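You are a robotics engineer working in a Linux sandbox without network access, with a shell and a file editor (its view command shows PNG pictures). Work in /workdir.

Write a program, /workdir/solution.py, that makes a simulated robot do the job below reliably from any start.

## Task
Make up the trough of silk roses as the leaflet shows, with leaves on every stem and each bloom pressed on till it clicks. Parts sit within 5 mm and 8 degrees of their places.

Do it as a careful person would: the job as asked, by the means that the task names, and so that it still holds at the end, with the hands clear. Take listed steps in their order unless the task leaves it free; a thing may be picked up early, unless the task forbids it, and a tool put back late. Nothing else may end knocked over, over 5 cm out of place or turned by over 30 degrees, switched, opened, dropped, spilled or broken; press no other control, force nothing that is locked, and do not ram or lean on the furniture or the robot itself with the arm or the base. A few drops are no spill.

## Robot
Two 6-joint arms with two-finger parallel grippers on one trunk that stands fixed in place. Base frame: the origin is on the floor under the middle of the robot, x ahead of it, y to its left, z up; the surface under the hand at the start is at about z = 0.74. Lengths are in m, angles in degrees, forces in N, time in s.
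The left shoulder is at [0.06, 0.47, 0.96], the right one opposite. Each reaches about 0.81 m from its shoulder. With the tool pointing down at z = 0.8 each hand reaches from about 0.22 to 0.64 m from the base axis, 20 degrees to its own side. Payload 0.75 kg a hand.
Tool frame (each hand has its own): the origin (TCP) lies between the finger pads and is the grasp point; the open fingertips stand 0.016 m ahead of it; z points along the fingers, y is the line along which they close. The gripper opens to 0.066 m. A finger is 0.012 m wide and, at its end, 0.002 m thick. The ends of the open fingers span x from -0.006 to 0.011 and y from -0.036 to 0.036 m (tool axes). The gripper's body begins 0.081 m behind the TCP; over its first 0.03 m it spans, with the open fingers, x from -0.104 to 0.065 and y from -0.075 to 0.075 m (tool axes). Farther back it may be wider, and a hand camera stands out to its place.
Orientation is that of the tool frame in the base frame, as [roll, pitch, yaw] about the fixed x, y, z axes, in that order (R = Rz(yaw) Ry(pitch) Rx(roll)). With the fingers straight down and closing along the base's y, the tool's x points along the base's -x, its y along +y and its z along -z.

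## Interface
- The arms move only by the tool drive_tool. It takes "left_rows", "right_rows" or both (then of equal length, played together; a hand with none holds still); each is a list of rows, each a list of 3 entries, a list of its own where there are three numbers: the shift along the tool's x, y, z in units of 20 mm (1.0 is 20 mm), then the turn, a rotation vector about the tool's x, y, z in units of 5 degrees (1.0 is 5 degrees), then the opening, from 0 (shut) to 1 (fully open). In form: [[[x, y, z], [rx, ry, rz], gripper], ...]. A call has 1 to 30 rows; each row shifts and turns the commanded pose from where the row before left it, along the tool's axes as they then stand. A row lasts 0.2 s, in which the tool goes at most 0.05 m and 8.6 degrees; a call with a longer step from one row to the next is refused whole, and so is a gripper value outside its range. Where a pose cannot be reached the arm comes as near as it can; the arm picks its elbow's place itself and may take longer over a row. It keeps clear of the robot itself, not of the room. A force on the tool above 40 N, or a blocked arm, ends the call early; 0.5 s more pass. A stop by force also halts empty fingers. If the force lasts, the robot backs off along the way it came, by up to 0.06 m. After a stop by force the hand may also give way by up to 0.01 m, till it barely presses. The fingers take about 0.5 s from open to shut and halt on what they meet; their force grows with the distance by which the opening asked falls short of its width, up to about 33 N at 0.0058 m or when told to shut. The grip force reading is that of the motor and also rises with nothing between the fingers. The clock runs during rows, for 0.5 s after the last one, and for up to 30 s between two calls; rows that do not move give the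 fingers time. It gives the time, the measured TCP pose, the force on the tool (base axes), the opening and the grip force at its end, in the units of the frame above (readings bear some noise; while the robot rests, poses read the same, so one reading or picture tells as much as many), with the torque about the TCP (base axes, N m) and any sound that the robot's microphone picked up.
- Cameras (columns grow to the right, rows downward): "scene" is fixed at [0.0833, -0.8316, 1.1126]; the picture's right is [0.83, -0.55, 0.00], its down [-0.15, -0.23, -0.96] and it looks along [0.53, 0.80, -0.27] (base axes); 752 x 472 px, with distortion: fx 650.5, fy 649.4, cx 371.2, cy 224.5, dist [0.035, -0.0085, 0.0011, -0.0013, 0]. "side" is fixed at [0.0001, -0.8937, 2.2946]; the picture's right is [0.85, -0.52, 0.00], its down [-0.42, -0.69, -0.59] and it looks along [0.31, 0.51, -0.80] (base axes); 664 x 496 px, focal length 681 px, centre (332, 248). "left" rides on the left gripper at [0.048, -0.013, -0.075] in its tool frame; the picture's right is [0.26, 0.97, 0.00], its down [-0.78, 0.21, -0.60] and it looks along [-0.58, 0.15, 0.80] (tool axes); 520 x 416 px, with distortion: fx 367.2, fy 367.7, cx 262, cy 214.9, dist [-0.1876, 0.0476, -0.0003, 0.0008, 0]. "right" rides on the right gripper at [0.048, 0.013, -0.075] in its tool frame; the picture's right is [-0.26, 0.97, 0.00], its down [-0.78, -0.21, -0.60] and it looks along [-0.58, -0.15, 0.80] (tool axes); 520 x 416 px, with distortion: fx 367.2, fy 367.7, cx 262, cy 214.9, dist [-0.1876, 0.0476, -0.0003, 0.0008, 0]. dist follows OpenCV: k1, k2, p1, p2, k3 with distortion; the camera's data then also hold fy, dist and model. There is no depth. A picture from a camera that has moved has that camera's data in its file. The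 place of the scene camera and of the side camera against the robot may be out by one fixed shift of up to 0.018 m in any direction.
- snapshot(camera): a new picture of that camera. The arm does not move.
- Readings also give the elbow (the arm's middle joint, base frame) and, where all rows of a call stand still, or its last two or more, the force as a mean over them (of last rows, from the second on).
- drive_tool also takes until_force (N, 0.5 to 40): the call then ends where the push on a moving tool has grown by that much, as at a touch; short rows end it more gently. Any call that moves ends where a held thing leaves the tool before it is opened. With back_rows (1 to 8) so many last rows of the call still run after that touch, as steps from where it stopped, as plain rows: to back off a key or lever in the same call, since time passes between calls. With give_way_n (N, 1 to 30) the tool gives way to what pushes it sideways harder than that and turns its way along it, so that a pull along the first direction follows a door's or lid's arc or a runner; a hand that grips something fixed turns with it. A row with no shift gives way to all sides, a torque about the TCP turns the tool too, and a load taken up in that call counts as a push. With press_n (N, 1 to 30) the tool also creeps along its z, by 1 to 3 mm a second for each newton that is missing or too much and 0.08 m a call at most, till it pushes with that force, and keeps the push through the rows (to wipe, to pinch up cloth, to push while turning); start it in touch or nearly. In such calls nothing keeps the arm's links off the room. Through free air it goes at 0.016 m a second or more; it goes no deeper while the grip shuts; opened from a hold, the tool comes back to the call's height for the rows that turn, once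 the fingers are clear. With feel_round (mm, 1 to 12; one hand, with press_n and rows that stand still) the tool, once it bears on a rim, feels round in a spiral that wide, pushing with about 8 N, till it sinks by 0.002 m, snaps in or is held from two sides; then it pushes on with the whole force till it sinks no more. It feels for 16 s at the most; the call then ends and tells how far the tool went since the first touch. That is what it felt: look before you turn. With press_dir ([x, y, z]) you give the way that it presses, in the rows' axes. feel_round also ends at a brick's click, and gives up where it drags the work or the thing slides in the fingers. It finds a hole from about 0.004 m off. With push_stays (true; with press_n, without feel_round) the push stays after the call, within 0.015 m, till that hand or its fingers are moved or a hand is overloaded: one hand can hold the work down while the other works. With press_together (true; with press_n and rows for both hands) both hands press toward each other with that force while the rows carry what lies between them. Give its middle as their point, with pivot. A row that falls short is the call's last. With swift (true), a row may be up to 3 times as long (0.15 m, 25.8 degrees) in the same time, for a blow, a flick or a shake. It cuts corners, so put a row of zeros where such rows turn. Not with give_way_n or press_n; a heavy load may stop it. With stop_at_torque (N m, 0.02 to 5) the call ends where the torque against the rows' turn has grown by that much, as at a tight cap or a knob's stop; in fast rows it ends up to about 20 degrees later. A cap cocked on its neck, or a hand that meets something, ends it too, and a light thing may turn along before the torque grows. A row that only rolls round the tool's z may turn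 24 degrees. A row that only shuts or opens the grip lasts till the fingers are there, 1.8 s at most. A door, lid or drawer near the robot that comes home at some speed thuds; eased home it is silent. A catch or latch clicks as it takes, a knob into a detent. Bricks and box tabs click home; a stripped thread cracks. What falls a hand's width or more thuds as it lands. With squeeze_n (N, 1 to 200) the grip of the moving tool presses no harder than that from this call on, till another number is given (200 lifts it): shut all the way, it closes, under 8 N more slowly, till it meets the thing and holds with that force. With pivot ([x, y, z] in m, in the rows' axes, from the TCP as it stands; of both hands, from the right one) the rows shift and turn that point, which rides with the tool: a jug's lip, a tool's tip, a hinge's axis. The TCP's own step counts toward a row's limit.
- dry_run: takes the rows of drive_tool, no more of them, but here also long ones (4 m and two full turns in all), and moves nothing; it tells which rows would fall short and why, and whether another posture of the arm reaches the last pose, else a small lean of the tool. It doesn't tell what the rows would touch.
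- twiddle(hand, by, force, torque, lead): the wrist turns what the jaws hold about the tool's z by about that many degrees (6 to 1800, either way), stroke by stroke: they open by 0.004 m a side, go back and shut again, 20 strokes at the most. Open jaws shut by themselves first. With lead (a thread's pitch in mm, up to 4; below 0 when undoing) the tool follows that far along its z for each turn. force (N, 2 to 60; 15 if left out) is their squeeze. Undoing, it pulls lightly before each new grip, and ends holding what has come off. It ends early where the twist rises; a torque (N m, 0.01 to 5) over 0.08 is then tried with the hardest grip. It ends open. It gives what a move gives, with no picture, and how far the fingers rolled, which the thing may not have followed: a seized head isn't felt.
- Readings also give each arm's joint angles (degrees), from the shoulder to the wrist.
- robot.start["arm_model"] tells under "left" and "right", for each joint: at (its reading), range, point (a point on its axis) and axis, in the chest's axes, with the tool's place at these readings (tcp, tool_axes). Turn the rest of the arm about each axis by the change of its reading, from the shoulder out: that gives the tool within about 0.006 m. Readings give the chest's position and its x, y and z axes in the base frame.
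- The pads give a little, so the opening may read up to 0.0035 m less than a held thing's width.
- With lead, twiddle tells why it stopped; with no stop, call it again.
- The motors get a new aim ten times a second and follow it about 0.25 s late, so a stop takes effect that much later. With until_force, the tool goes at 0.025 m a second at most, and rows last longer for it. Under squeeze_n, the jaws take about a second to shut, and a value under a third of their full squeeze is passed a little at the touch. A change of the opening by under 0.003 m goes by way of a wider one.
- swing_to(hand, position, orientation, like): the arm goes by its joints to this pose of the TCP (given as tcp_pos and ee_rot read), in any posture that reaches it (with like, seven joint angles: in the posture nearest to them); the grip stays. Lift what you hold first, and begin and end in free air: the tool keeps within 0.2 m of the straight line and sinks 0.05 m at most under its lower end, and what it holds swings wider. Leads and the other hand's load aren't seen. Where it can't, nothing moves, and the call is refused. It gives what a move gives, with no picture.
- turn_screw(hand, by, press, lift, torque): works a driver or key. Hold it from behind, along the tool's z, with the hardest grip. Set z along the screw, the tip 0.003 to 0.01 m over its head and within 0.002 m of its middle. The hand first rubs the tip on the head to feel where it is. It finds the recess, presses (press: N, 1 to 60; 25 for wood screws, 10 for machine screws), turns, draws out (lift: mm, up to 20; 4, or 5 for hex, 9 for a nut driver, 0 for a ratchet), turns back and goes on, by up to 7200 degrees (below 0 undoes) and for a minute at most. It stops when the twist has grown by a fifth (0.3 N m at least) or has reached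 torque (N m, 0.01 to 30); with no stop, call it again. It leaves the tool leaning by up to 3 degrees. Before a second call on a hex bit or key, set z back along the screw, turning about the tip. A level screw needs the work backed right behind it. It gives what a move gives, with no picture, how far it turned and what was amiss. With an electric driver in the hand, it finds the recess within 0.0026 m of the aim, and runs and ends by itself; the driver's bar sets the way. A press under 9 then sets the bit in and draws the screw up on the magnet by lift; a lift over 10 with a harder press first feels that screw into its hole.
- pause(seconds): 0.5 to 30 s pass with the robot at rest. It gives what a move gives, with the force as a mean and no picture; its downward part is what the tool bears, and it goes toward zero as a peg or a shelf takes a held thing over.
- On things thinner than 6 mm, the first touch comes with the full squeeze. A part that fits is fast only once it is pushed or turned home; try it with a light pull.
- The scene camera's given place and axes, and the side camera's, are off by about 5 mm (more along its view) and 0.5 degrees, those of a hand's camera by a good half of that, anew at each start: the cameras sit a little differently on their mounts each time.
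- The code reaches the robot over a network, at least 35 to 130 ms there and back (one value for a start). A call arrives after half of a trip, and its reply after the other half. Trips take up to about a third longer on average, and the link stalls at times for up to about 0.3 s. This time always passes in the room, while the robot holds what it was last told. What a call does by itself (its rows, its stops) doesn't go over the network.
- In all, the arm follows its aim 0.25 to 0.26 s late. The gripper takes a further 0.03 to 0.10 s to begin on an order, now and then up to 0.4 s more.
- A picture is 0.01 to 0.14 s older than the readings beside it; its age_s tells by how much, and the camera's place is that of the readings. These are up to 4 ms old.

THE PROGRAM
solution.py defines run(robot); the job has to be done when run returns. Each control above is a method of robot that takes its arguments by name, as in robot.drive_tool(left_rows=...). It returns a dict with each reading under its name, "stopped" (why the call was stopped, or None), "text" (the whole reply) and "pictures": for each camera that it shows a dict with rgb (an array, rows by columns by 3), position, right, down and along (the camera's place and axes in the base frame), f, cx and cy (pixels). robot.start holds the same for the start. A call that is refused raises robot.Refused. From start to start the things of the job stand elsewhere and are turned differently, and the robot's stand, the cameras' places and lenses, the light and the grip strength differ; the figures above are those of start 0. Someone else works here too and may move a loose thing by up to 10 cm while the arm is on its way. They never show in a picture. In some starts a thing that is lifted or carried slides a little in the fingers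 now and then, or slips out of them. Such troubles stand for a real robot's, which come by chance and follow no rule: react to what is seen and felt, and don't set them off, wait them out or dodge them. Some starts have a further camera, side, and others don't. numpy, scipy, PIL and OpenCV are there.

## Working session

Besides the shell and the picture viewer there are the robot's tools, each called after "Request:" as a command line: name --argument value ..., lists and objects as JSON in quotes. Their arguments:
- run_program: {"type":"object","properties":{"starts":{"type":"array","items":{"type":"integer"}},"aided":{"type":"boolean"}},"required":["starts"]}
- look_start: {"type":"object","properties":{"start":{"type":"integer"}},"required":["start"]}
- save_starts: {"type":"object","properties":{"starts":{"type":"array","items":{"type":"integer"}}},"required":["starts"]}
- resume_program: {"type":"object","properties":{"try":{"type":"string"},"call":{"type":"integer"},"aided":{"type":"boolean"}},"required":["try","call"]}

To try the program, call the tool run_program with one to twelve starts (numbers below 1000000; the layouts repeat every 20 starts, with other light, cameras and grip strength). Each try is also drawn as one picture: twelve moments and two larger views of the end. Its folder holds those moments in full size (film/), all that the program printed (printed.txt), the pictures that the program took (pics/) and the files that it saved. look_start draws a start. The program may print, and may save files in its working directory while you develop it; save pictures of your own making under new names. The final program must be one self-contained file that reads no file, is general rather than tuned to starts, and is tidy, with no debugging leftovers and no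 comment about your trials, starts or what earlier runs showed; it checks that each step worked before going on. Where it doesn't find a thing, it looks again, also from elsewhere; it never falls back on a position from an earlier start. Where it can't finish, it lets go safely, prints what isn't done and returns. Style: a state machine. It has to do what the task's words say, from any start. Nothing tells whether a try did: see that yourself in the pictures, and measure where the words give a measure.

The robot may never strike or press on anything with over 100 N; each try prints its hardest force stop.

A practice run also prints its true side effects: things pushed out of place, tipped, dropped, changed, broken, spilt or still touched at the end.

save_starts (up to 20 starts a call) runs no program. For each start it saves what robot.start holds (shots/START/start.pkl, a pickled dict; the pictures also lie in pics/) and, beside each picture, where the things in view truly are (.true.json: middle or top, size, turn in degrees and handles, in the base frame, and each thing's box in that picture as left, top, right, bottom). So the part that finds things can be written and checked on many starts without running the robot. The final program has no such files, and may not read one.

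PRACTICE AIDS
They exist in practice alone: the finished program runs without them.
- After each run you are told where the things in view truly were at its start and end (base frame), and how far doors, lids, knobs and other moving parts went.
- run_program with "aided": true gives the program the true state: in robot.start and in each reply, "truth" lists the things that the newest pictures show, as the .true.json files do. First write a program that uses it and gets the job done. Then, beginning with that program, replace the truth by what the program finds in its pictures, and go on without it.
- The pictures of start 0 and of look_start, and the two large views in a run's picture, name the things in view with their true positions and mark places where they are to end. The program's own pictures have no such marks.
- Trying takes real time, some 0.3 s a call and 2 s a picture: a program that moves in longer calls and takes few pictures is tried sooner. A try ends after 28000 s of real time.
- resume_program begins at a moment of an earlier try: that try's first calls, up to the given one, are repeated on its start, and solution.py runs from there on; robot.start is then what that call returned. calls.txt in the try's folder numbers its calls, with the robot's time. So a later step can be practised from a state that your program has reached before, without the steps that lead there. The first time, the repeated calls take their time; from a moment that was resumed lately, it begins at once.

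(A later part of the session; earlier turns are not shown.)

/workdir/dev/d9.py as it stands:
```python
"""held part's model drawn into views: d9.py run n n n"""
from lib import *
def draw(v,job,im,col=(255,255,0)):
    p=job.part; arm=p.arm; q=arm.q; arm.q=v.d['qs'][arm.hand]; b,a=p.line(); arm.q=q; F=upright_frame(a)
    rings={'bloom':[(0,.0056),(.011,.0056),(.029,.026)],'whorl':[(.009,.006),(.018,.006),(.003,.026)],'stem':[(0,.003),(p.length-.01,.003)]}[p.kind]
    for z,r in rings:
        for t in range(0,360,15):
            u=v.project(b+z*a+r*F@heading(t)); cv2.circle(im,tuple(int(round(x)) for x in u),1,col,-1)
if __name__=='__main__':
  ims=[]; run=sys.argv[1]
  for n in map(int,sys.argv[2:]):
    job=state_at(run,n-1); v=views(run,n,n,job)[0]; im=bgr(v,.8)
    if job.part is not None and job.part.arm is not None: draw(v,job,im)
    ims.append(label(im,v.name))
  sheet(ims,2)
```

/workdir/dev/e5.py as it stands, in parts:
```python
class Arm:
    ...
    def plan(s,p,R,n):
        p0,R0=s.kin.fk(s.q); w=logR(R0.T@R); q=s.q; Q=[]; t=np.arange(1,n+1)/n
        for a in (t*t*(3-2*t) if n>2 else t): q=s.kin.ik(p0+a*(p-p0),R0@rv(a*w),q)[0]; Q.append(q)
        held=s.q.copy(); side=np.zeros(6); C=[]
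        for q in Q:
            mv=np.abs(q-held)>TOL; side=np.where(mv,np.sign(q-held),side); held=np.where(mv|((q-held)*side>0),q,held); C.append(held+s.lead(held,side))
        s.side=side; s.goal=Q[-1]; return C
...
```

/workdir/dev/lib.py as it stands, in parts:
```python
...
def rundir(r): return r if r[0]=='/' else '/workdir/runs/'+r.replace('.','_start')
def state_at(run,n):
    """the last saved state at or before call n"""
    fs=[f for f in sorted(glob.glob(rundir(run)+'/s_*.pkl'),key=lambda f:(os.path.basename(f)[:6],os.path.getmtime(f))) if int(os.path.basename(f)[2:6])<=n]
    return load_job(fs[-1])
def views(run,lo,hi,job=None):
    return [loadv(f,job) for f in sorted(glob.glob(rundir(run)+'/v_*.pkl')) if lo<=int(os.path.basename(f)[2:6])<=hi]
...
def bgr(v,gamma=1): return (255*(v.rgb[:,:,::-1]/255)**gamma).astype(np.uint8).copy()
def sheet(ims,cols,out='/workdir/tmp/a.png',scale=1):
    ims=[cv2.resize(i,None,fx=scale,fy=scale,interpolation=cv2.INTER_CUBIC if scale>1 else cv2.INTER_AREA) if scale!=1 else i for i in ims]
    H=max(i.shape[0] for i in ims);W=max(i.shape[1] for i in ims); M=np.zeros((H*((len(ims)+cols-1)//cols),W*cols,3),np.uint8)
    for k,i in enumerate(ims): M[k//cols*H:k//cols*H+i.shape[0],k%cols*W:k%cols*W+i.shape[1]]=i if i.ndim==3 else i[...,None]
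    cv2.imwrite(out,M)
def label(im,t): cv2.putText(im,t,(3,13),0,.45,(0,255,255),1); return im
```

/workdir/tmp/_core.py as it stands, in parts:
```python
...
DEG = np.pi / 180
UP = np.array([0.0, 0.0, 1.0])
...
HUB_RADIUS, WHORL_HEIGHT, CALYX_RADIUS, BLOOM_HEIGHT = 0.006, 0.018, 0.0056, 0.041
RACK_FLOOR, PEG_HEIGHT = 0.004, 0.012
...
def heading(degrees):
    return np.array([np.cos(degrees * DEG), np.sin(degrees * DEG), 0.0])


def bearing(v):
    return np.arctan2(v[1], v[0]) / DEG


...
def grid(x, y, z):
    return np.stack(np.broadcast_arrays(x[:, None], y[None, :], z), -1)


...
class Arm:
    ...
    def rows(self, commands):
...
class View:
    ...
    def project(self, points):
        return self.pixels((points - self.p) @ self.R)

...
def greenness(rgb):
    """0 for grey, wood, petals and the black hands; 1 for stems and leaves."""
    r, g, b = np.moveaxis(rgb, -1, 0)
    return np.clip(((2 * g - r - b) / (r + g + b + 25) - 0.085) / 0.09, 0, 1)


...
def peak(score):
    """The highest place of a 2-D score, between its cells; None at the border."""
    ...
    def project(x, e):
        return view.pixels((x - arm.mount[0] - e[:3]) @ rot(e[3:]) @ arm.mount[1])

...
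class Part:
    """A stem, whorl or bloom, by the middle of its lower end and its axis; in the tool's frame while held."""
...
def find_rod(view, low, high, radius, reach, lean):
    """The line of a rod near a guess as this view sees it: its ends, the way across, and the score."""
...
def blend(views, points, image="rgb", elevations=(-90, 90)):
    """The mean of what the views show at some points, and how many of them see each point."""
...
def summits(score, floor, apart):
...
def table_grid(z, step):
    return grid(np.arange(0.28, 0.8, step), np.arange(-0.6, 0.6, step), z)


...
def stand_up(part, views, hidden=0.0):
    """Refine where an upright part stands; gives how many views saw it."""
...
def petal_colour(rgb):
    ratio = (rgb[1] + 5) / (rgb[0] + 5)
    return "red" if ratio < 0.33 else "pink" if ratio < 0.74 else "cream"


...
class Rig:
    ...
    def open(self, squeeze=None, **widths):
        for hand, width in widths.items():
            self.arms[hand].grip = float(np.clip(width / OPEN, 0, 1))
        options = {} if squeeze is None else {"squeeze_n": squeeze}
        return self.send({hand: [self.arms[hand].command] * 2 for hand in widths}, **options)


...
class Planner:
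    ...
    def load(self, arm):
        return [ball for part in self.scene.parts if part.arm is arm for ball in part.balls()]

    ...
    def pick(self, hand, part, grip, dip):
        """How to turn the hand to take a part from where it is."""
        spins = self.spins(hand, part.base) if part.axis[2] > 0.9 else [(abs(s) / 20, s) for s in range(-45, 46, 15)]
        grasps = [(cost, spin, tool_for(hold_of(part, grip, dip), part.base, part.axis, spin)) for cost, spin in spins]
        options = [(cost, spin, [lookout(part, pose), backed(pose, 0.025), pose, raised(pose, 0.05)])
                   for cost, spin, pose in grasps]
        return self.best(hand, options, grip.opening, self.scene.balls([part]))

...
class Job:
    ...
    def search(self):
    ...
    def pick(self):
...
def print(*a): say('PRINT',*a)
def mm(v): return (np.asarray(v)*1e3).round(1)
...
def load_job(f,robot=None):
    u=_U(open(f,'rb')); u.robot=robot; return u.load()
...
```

View /workdir/tmp/a.png

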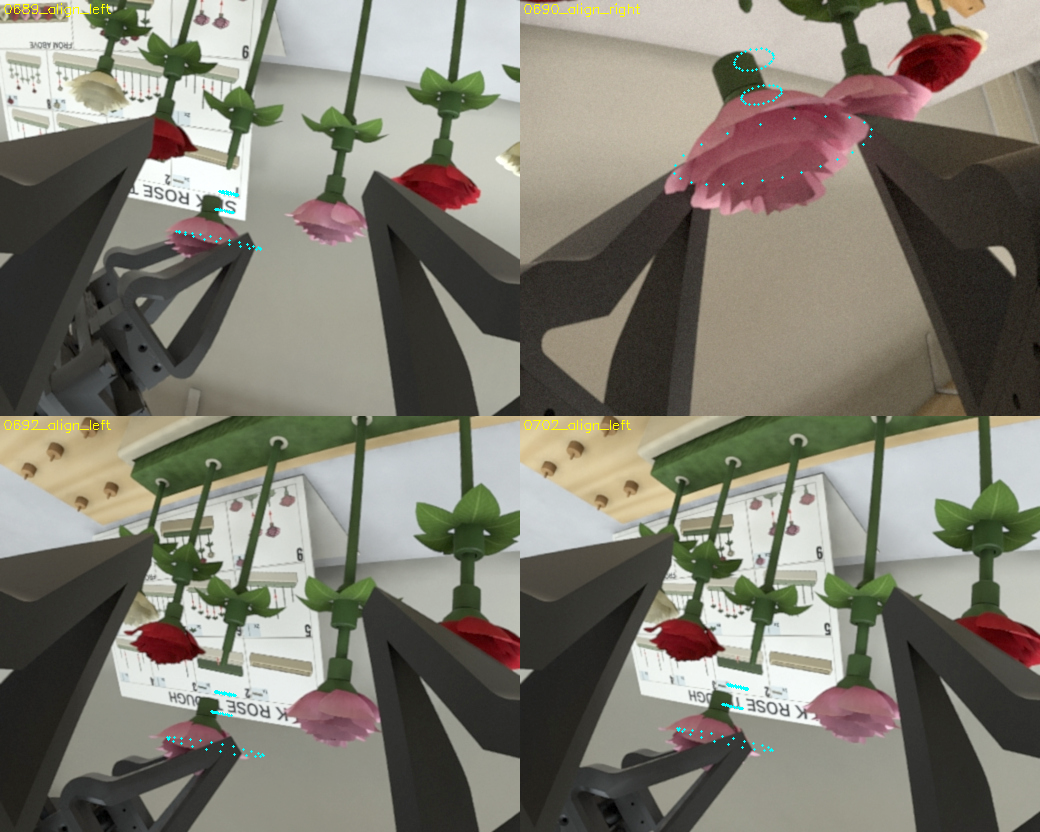

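```bash
cd /workdir/dev; grep -n "whorl" ../runs/019_start104/log.txt | grep choose-\>pick | cut -c1-130; ls ../runs/019_start104/ | grep "v_03[0-9]*_align" | tr '\n' ' '
```

```text
51:273 choose->pick t=511 cpu 1.1 ('whorl', 'leaf', 0) cost 2.8 from [0.47  0.405] left dip 42 spin -29 pass False q [ -5.  12. 14
58:301 choose->pick t=564 cpu 1.1 ('whorl', 'leaf', 5) cost 2.8 from [ 0.44  -0.235] right dip 42 spin 12 pass False q [ 44.  15. 
65:328 choose->pick t=612 cpu 0.7 ('whorl', 'leaf', 1) cost 2.6 from [0.47  0.255] left dip 42 spin -8 pass False q [ 42.  17. 134
72:355 choose->pick t=660 cpu 0.6 ('whorl', 'leaf', 4) cost 3.1 from [ 0.44 -0.31] right dip 42 spin -7 pass False q [ 43.  14. 14
79:383 choose->pick t=711 cpu 0.2 ('whorl', 'leaf', 2) cost 2.8 from [0.47 0.33] left dip 42 spin 1 pass False q [ 35.  14. 140.  
86:408 choose->pick t=758 cpu 0.2 ('whorl', 'leaf', 3) cost 3.4 from [ 0.44  -0.385] right dip 42 spin -27 pass False q [ 38.  14.
v_0316_align_left.pkl v_0317_align_right.pkl v_0342_align_left.pkl v_0343_align_right.pkl v_0370_align_left.pkl v_0371_align_right.pkl v_0397_align_left.pkl v_0398_align_right.pkl 
```

```bash
cd /workdir/dev; python d9.py 019.104 316 317 370 371
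```

```text
(no output)
```

View /workdir/tmp/a.png

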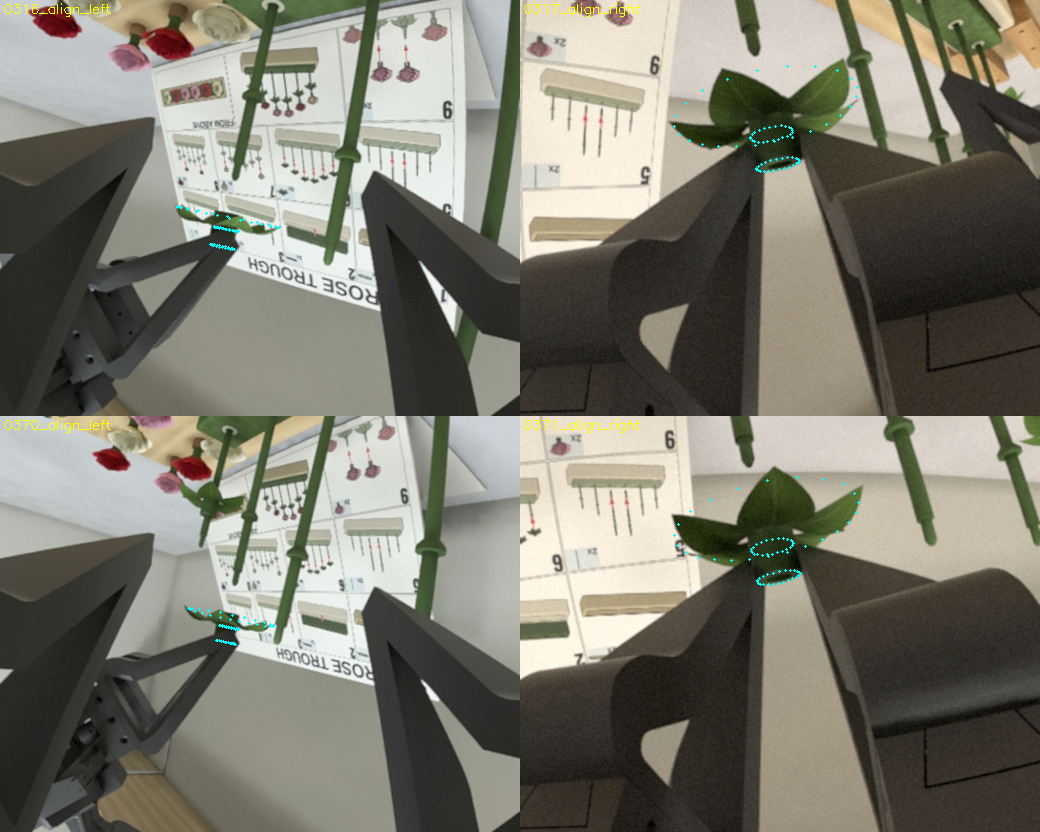

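```bash
cd /workdir/runs; cat > /workdir/dev/pd.py <<'E'
import sys,glob,re
import numpy as np
R={}
for run in sys.argv[1:]:
  for f in sorted(glob.glob(f'/workdir/runs/{run}_start*/log.txt')):
    kind=None
    for l in open(f):
        m=re.search(r"choose->pick.*\('(\w+)'.* pass (\w+)",l)
        if m: kind=m[1]+('H' if m[2]=='True' else '')
        m=re.search(r"press->(\w+).*depth \[(.*)\]",l)
        if m: R.setdefault((kind,m[1]),[]).append(float(m[2].split()[2]))
for k in sorted(R):
    a=np.sort(R[k]); print(k,len(a),a if len(a)<30 else np.percentile(a,[0,5,25,50,75,95,100]).round(1))
E
python /workdir/dev/pd.py 018 019
```

```text
('bloom', 'align') 13 [-1.8  0.4  1.9  7.   7.8  9.4  9.5  9.8  9.8 10.7 19.9 21.4 23.6]
('bloom', 'recover') 4 [-0.2  9.4 10.1 20.1]
('bloom', 'release') 23 [6.5 7.  7.2 7.4 7.5 7.7 7.7 7.9 7.9 7.9 8.  8.  8.  8.1 8.1 8.3 8.4 8.6
 8.6 8.7 8.9 8.9 9.1]
('bloomH', 'release') 24 [ 4.7  6.   6.8  6.8  6.8  7.1  7.4  7.5  7.6  7.7  7.9  8.   8.1  8.2
  8.2  8.4  8.4  8.7  8.8  8.9  9.   9.3  9.6 10.2]
('stem', 'align') 3 [ 0.3  0.3 34.7]
('stem', 'release') 46 [35.3 37.6 38.6 39.5 40.  40.6 40.9]
('stemH', 'align') 1 [-33.4]
('stemH', 'release') 24 [37.8 38.3 38.5 39.  39.  39.1 39.2 39.4 39.6 39.6 39.7 39.7 39.8 39.9
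 39.9 40.1 40.1 40.2 40.2 40.3 40.4 40.4 40.5 40.7]
('whorl', 'align') 5 [-35.8 -34.8 -33.5   1.6   1.8]
('whorl', 'release') 58 [36.2 39.4 40.3 41.  41.7 42.6 43.2]
```

```bash
cd /workdir/dev; cat > fb.py <<'E'
"""bloom finder diagnostics on survey views"""
from lib import *
NOM=np.array([[x,y] for x in(.535,.62) for y in(-.235,-.312,-.389)])
def diag(run):
    job=state_at(run,57); V=[v for v in views(run,0,56,job) if 'survey' in v.name]; board=job.scene.board
    points = table_grid(board + PEG_HEIGHT + 0.005, 0.002)
    green, count = blend(V, points, "green", (8, 42)); green *= count > 2
    around = np.array([heading(a) for a in range(0, 360, 15)]) * np.array([0.006, 0.012, 0.019, 0.03])[:, None, None]
    S=cv2.blur(green, (3, 3)) - 2 * cv2.blur(green, (21, 21)); out=[]
    for cell in summits(S, 0.15, 15):
        bloom = Part("bloom", None, points[cell] - 0.005 * UP)
        rgb = blend(V, bloom.base + 0.029 * UP + around, elevations=(15, 90))[0]
        hue = np.diff(np.log(rgb + 10)); contrast = np.linalg.norm(hue[:3].mean(0) - hue[3], axis=-1)
        real=np.linalg.norm(NOM-bloom.base[:2],axis=1).min()<.01
        near=min(np.linalg.norm(p.base-bloom.base) for p in job.scene.parts if p.kind!='bloom')
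        if real or (near>.045 and greenness(rgb[:3]).mean()<.15 and np.median(contrast)>.02): out.append(f"{'*' if real else ' '}({bloom.base[0]*1e3:.0f},{bloom.base[1]*1e3:.0f}) S{S[cell]:.2f} g{green[cell]:.2f} n{count[cell]:.0f} c{np.median(contrast):.3f} q{np.percentile(contrast,25):.3f} gr{greenness(rgb[:3]).mean():.2f} v{stand_up(bloom,V)} {petal_colour(rgb[:2].mean((0,1)))}")
    print(run,len(V)); print('\n'.join(out))
for r in sys.argv[1:]: diag(r)
E
python fb.py 019.102 019.103 019.104 019.101
```

```text
019.102 36
*(532,-312) S0.85 g1.00 n5 c0.090 q0.071 gr0.00 v5 cream
*(618,-388) S0.82 g1.00 n7 c0.526 q0.414 gr0.00 v5 pink
*(616,-312) S0.82 g1.00 n8 c1.332 q1.184 gr0.00 v6 red
*(530,-388) S0.79 g1.00 n3 c1.294 q1.195 gr0.00 v1 red
*(620,-236) S0.77 g0.95 n11 c0.087 q0.058 gr0.00 v6 cream
*(532,-234) S0.56 g0.78 n11 c0.551 q0.512 gr0.00 v4 pink
 (798,238) S0.26 g0.57 n7 c0.023 q0.010 gr0.01 v0 cream
 (662,294) S0.22 g0.43 n7 c0.037 q0.021 gr0.00 v2 cream
 (756,404) S0.22 g0.50 n4 c0.033 q0.021 gr0.00 v0 cream
 (720,268) S0.21 g0.50 n6 c0.021 q0.007 gr0.00 v1 cream
 (782,560) S0.20 g0.33 n3 c0.022 q0.018 gr0.00 v0 cream
 (748,372) S0.19 g0.40 n5 c0.024 q0.011 gr0.00 v0 cream
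 (798,168) S0.15 g0.29 n7 c0.032 q0.020 gr0.00 v0 cream
019.103 36
*(534,-312) S0.84 g1.00 n6 c0.102 q0.093 gr0.00 v5 cream
*(616,-312) S0.83 g1.00 n8 c1.431 q1.239 gr0.00 v6 red
*(616,-388) S0.79 g0.97 n8 c0.525 q0.393 gr0.00 v5 pink
*(530,-388) S0.75 g0.93 n4 c1.307 q1.242 gr0.00 v2 red
*(618,-236) S0.72 g0.90 n14 c0.087 q0.077 gr0.00 v7 cream
*(532,-234) S0.59 g0.79 n11 c0.557 q0.511 gr0.00 v4 pink
 (712,278) S0.34 g0.75 n4 c0.022 q0.008 gr0.00 v1 cream
 (666,296) S0.33 g0.60 n5 c0.040 q0.027 gr0.00 v2 cream
 (744,-282) S0.27 g0.57 n6 c0.023 q0.012 gr0.01 v0 cream
 (790,248) S0.26 g0.57 n7 c0.030 q0.020 gr0.00 v0 cream
 (782,576) S0.24 g0.33 n3 c0.021 q0.013 gr0.00 v0 cream
 (798,174) S0.22 g0.37 n8 c0.027 q0.018 gr0.00 v0 cream
 (744,308) S0.19 g0.57 n5 c0.040 q0.020 gr0.00 v0 cream
 (772,300) S0.19 g0.46 n6 c0.026 q0.012 gr0.00 v0 cream
 (798,360) S0.17 g0.25 n4 c0.029 q0.020 gr0.00 v0 cream
 (664,438) S0.17 g0.35 n8 c0.020 q0.013 gr0.00 v1 cream
019.104 36
*(532,-312) S0.83 g0.99 n6 c0.093 q0.088 gr0.00 v5 cream
*(614,-312) S0.74 g0.97 n8 c1.384 q1.200 gr0.00 v6 red
*(614,-388) S0.67 g0.84 n8 c0.505 q0.410 gr0.00 v5 pink
*(528,-386) S0.65 g0.86 n4 c1.229 q1.096 gr0.00 v1 red
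*(618,-236) S0.64 g0.82 n10 c0.075 q0.072 gr0.00 v5 cream
*(532,-234) S0.49 g0.74 n9 c0.537 q0.507 gr0.00 v3 pink
 (758,258) S0.29 g0.60 n5 c0.021 q0.018 gr0.00 v0 cream
 (744,-220) S0.26 g0.59 n7 c0.023 q0.013 gr0.00 v0 cream
 (662,298) S0.25 g0.50 n6 c0.036 q0.026 gr0.00 v2 cream
 (778,564) S0.24 g0.33 n3 c0.020 q0.010 gr0.00 v0 cream
 (698,280) S0.23 g0.60 n5 c0.021 q0.006 gr0.00 v1 cream
 (778,250) S0.21 g0.50 n6 c0.026 q0.007 gr0.00 v0 cream
 (798,170) S0.19 g0.41 n6 c0.028 q0.022 gr0.02 v0 cream
 (704,320) S0.16 g0.46 n6 c0.023 q0.010 gr0.00 v0 cream
 (798,358) S0.16 g0.25 n4 c0.031 q0.017 gr0.00 v0 cream
019.101 36
*(534,-312) S0.84 g1.00 n6 c0.092 q0.082 gr0.00 v5 cream
*(618,-312) S0.84 g1.00 n8 c1.402 q1.267 gr0.00 v6 red
*(618,-388) S0.81 g0.99 n9 c0.526 q0.373 gr0.00 v5 pink
*(618,-236) S0.77 g0.94 n11 c0.092 q0.079 gr0.00 v6 cream
*(530,-388) S0.73 g0.89 n4 c1.266 q1.213 gr0.00 v2 red
*(532,-234) S0.52 g0.73 n11 c0.536 q0.503 gr0.00 v4 pink
 (782,254) S0.23 g0.50 n6 c0.027 q0.013 gr0.01 v0 cream
 (664,246) S0.23 g0.52 n9 c0.032 q0.026 gr0.00 v0 cream
 (784,574) S0.20 g0.33 n3 c0.022 q0.011 gr0.00 v0 cream
 (654,302) S0.19 g0.38 n8 c0.055 q0.024 gr0.00 v2 cream
 (798,508) S0.16 g0.25 n4 c0.024 q0.013 gr0.00 v0 cream
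```

```bash
cd /workdir/dev; cat > fb2.py <<'E'
from lib import *
NOM=np.array([[x,y] for x in(.535,.62) for y in(-.235,-.312,-.389)])
run=sys.argv[1]
job=state_at(run,57); V=[v for v in views(run,0,56,job) if 'survey' in v.name]; board=job.scene.board
for xy in NOM[[0,2]]:
    b=Part('bloom',None,np.r_[xy,board+PEG_HEIGHT]); print(xy); ims=[]
    for v in V:
        d=b.base-v.p; el=np.arcsin(-d[2]/np.linalg.norm(d))/DEG; u=v.project(b.base)
        if el<48 and 5<u[0]<515 and 5<u[1]<410:
            sc=find_rod(v,b.base+.001*UP,b.base+.011*UP,CALYX_RADIUS,.005,.03)[3]
            print('  ',v.name,f'b{bearing(d):.0f} el{el:.0f} d{np.linalg.norm(d):.2f} score {sc:.2f}')
            c=u.round().astype(int); ims.append(label(cv2.resize(cv2.copyMakeBorder(bgr(v,.8),60,60,60,60,0)[c[1]+60-30:c[1]+60+50,c[0]+60-40:c[0]+60+40],None,fx=2.5,fy=2.5,interpolation=cv2.INTER_CUBIC),f'{v.name[:4]} {sc:.2f}'))
sheet(ims,5)
E
python fb2.py 019.104
```

```text
[ 0.535 -0.235]
   0004_survey_left b-56 el29 d0.58 score 0.42
   0017_survey_right b60 el46 d0.40 score 0.00
   0019_survey_left b-70 el36 d0.55 score 0.21
   0020_survey_right b41 el43 d0.46 score 0.00
   0025_survey_left b-96 el27 d0.71 score 0.00
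   0026_survey_right b19 el40 d0.48 score 0.03
   0028_survey_left b-92 el31 d0.59 score 0.35
   0031_survey_left b-95 el35 d0.58 score 0.22
   0034_survey_left b-79 el21 d0.80 score 0.25
   0035_survey_right b-19 el41 d0.49 score 0.11
   0040_survey_left b-69 el20 d0.58 score 0.00
   0041_survey_right b10 el46 d0.27 score 0.05
   0044_survey_right b6 el43 d0.29 score 0.14
   0047_survey_right b31 el36 d0.33 score 0.29
   0050_survey_right b45 el36 d0.32 score 0.27
   0053_survey_right b56 el32 d0.37 score 0.34
[ 0.535 -0.389]
   0004_survey_left b-64 el24 d0.70 score 0.14
   0019_survey_left b-75 el28 d0.68 score 0.49
   0026_survey_right b-6 el41 d0.46 score 0.00
   0028_survey_left b-92 el25 d0.72 score 0.00
   0029_survey_right b-71 el45 d0.45 score 0.01
   0031_survey_left b-94 el28 d0.71 score 0.01
   0034_survey_left b-80 el18 d0.94 score 0.00
   0035_survey_right b-38 el36 d0.55 score 0.23
   0044_survey_right b-32 el38 d0.31 score 0.21
   0047_survey_right b-5 el40 d0.30 score 0.09
   0050_survey_right b10 el45 d0.27 score 0.00
   0053_survey_right b31 el44 d0.29 score 0.00
```

View /workdir/tmp/a.png

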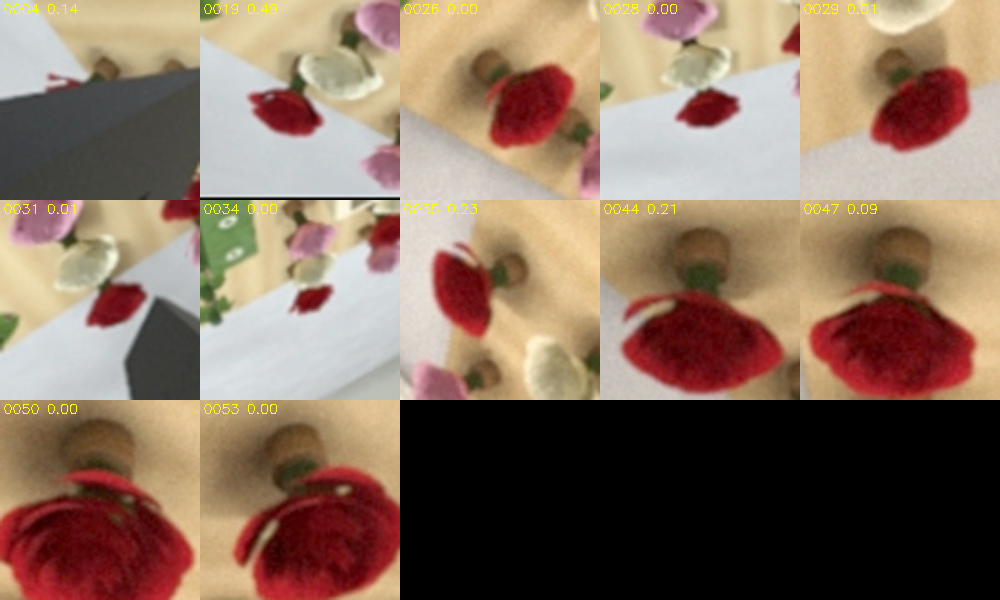

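```bash
cd /workdir/dev; cat > fb3.py <<'E'
from lib import *
NOM=np.array([[x,y] for x in(.535,.62) for y in(-.235,-.312,-.389)])
around = np.array([heading(a) for a in range(0, 360, 15)]) * np.array([0.006, 0.012, 0.019, 0.03])[:, None, None]
def disc(V,b):
    k=np.arange(-45,46)*.001
    hue=np.diff(np.log(blend(V,b+.031*UP+grid(k,k,0),elevations=(35,90))[0]+10))
    r=np.hypot(k[:,None],k); own=hue[r<.012].mean(0); out=np.median(hue[r>.033],0)
    like=np.float32(np.clip(((hue-out)@(own-out))/((own-out)@(own-out)),0,1))
    T=np.float32(np.clip((.024-r[10:-10,10:-10])/.003+.5,0,1)); best=peak(cv2.matchTemplate(like,T,cv2.TM_CCOEFF_NORMED))
    return b if best is None else b+np.r_[(best-10)*.001,0]
R=[]
for run in sys.argv[1:]:
    job=state_at(run,57); V=[v for v in views(run,0,56,job) if 'survey' in v.name]; board=job.scene.board
    points = table_grid(board + PEG_HEIGHT + 0.005, 0.002)
    green, count = blend(V, points, "green", (8, 42)); green *= count > 2
    S=cv2.blur(green, (3, 3)) - 2 * cv2.blur(green, (21, 21)); rows={}
    for cell in summits(S, 0.38, 15):
        b=points[cell]-.005*UP; d=np.linalg.norm(NOM-b[:2],axis=1)
        if d.min()<.012:
            e=[b]
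            for rod in ((CALYX_RADIUS,.001,.011),(CALYX_RADIUS,.001,.005)):
                p=Part('bloom',None,b.copy()); p.rod=rod; stand_up(p,V); e.append(p.base)
            e.append(disc(V,b)); rows[d.argmin()]=np.array(e)[:,:2]-NOM[d.argmin()]
    if len(rows)<6: print(run,'missing',len(rows)); continue
    R.append([rows[k] for k in range(6)])
R=np.array(R)
for k in range(6): print(NOM[k],'mean',mm(R[:,k].mean(0)).tolist(),'sd',mm(R[:,k].std(0)).tolist())
E
python fb3.py 019.100 019.101 019.102 019.103 019.104 019.105 018.6 018.7 018.8 018.9 018.12 018.13; python - <<'E'
import json
for s in (0,6,7):
    T=json.load(open(f'/workdir/shots/{s}/pics/000_scene.true.json'))
    T=T.get('things',T) if isinstance(T,dict) else T
    print([(t['name'][-11:],t.get('centre') or t.get('middle')) for t in T if 'bloom' in t['name']])
E
```

```text
018.8 missing 5
[ 0.535 -0.235] mean [[-2.8, 1.2], [0.0, 0.2], [0.4, 0.2], [-1.2, -0.5]] sd [[0.6, 0.6], [0.4, 0.3], [0.5, 0.3], [0.2, 0.2]]
[ 0.535 -0.312] mean [[-2.1, -0.7], [0.3, 0.0], [0.4, -0.1], [0.1, 0.3]] sd [[1.3, 1.0], [0.7, 0.2], [1.0, 0.2], [0.3, 0.2]]
[ 0.535 -0.389] mean [[-5.0, 1.4], [-1.5, 1.0], [-0.4, 0.3], [-0.8, -0.3]] sd [[0.9, 0.8], [2.1, 1.6], [1.7, 1.5], [0.3, 0.2]]
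[ 0.62  -0.235] mean [[-1.5, -1.0], [0.1, -0.2], [0.4, -0.2], [-3.1, 0.7]] sd [[0.9, 0.0], [0.5, 0.2], [0.6, 0.2], [1.0, 0.5]]
[ 0.62  -0.312] mean [[-4.0, -0.7], [-0.1, -0.2], [0.6, -0.3], [-0.2, -0.9]] sd [[0.9, 1.0], [0.2, 0.3], [1.1, 0.3], [0.6, 0.4]]
[ 0.62  -0.389] mean [[-4.0, 0.6], [-0.4, -0.2], [-0.3, -0.1], [-1.4, -0.7]] sd [[1.2, 0.8], [0.5, 0.3], [1.0, 0.4], [0.6, 0.3]]
[(' rose bloom', [0.621, -0.235, 0.782]), (' rose bloom', [0.536, -0.388, 0.782])]
[(' rose bloom', [0.621, -0.235, 0.782]), (' rose bloom', [0.536, -0.388, 0.782])]
[(' rose bloom', [0.621, -0.235, 0.782]), (' rose bloom', [0.536, -0.388, 0.782])]
```

```bash
cd /workdir/dev; cat > fb4.py <<'E'
from lib import *
out=[]
for run in sys.argv[1:]:
  for f in sorted(glob.glob(rundir(run)+'/s_*pick.pkl')):
    n=int(os.path.basename(f)[2:6]); job=load_job(f); part,hand,grip,dip,spin,_=job.plan.what
    if part.kind!='bloom': continue
    V=[v for v in views(run,n+1,n+8,job) if 'pick' in v.name][:1]
    if not V: continue
    v=V[0]; d=part.base-v.p; el=np.arcsin(-d[2]/np.linalg.norm(d))/DEG
    sc=[find_rod(v,part.base+a*UP,part.base+b*UP,CALYX_RADIUS,.005,.03)[3] for a,b in((.001,.011),(.001,.005))]
    out.append(f'{dip}/{el:.0f}:{sc[0]:.2f},{sc[1]:.2f}')
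print(' '.join(sorted(out)))
E
python fb4.py 019.100 019.101 019.102 019.103 019.104 019.105 018.6 018.7
```

```text
35/26:0.86,0.85 35/27:0.84,0.85 35/27:0.86,0.81 35/28:0.79,0.83 35/29:0.83,0.77 42/34:0.39,0.82 50/39:0.18,0.40 50/39:0.41,0.75 50/39:0.52,0.71 50/39:0.54,0.67 50/39:0.60,0.63 50/40:0.23,0.54 50/40:0.28,0.66 50/40:0.31,0.64 50/40:0.39,0.71 50/40:0.42,0.75 50/40:0.49,0.68 50/40:0.53,0.63 50/40:0.55,0.65 50/40:0.63,0.63 50/41:0.18,0.42 50/41:0.22,0.50 50/41:0.30,0.70 50/41:0.32,0.73 50/41:0.35,0.72 50/41:0.38,0.73 50/41:0.39,0.67 50/41:0.40,0.72 50/41:0.43,0.70 50/41:0.49,0.62 50/41:0.54,0.68 50/42:0.20,0.47 50/42:0.38,0.62 50/42:0.41,0.57 50/42:0.46,0.66 50/42:0.52,0.67 50/43:0.15,0.32 50/43:0.35,0.62 58/47:0.14,0.03 58/47:0.17,0.10 58/47:0.25,0.20 58/48:0.11,0.00 58/49:0.00,0.00 66/53:0.05,0.07 66/54:0.00,0.02 66/54:0.00,0.04 66/55:0.00,0.02
```

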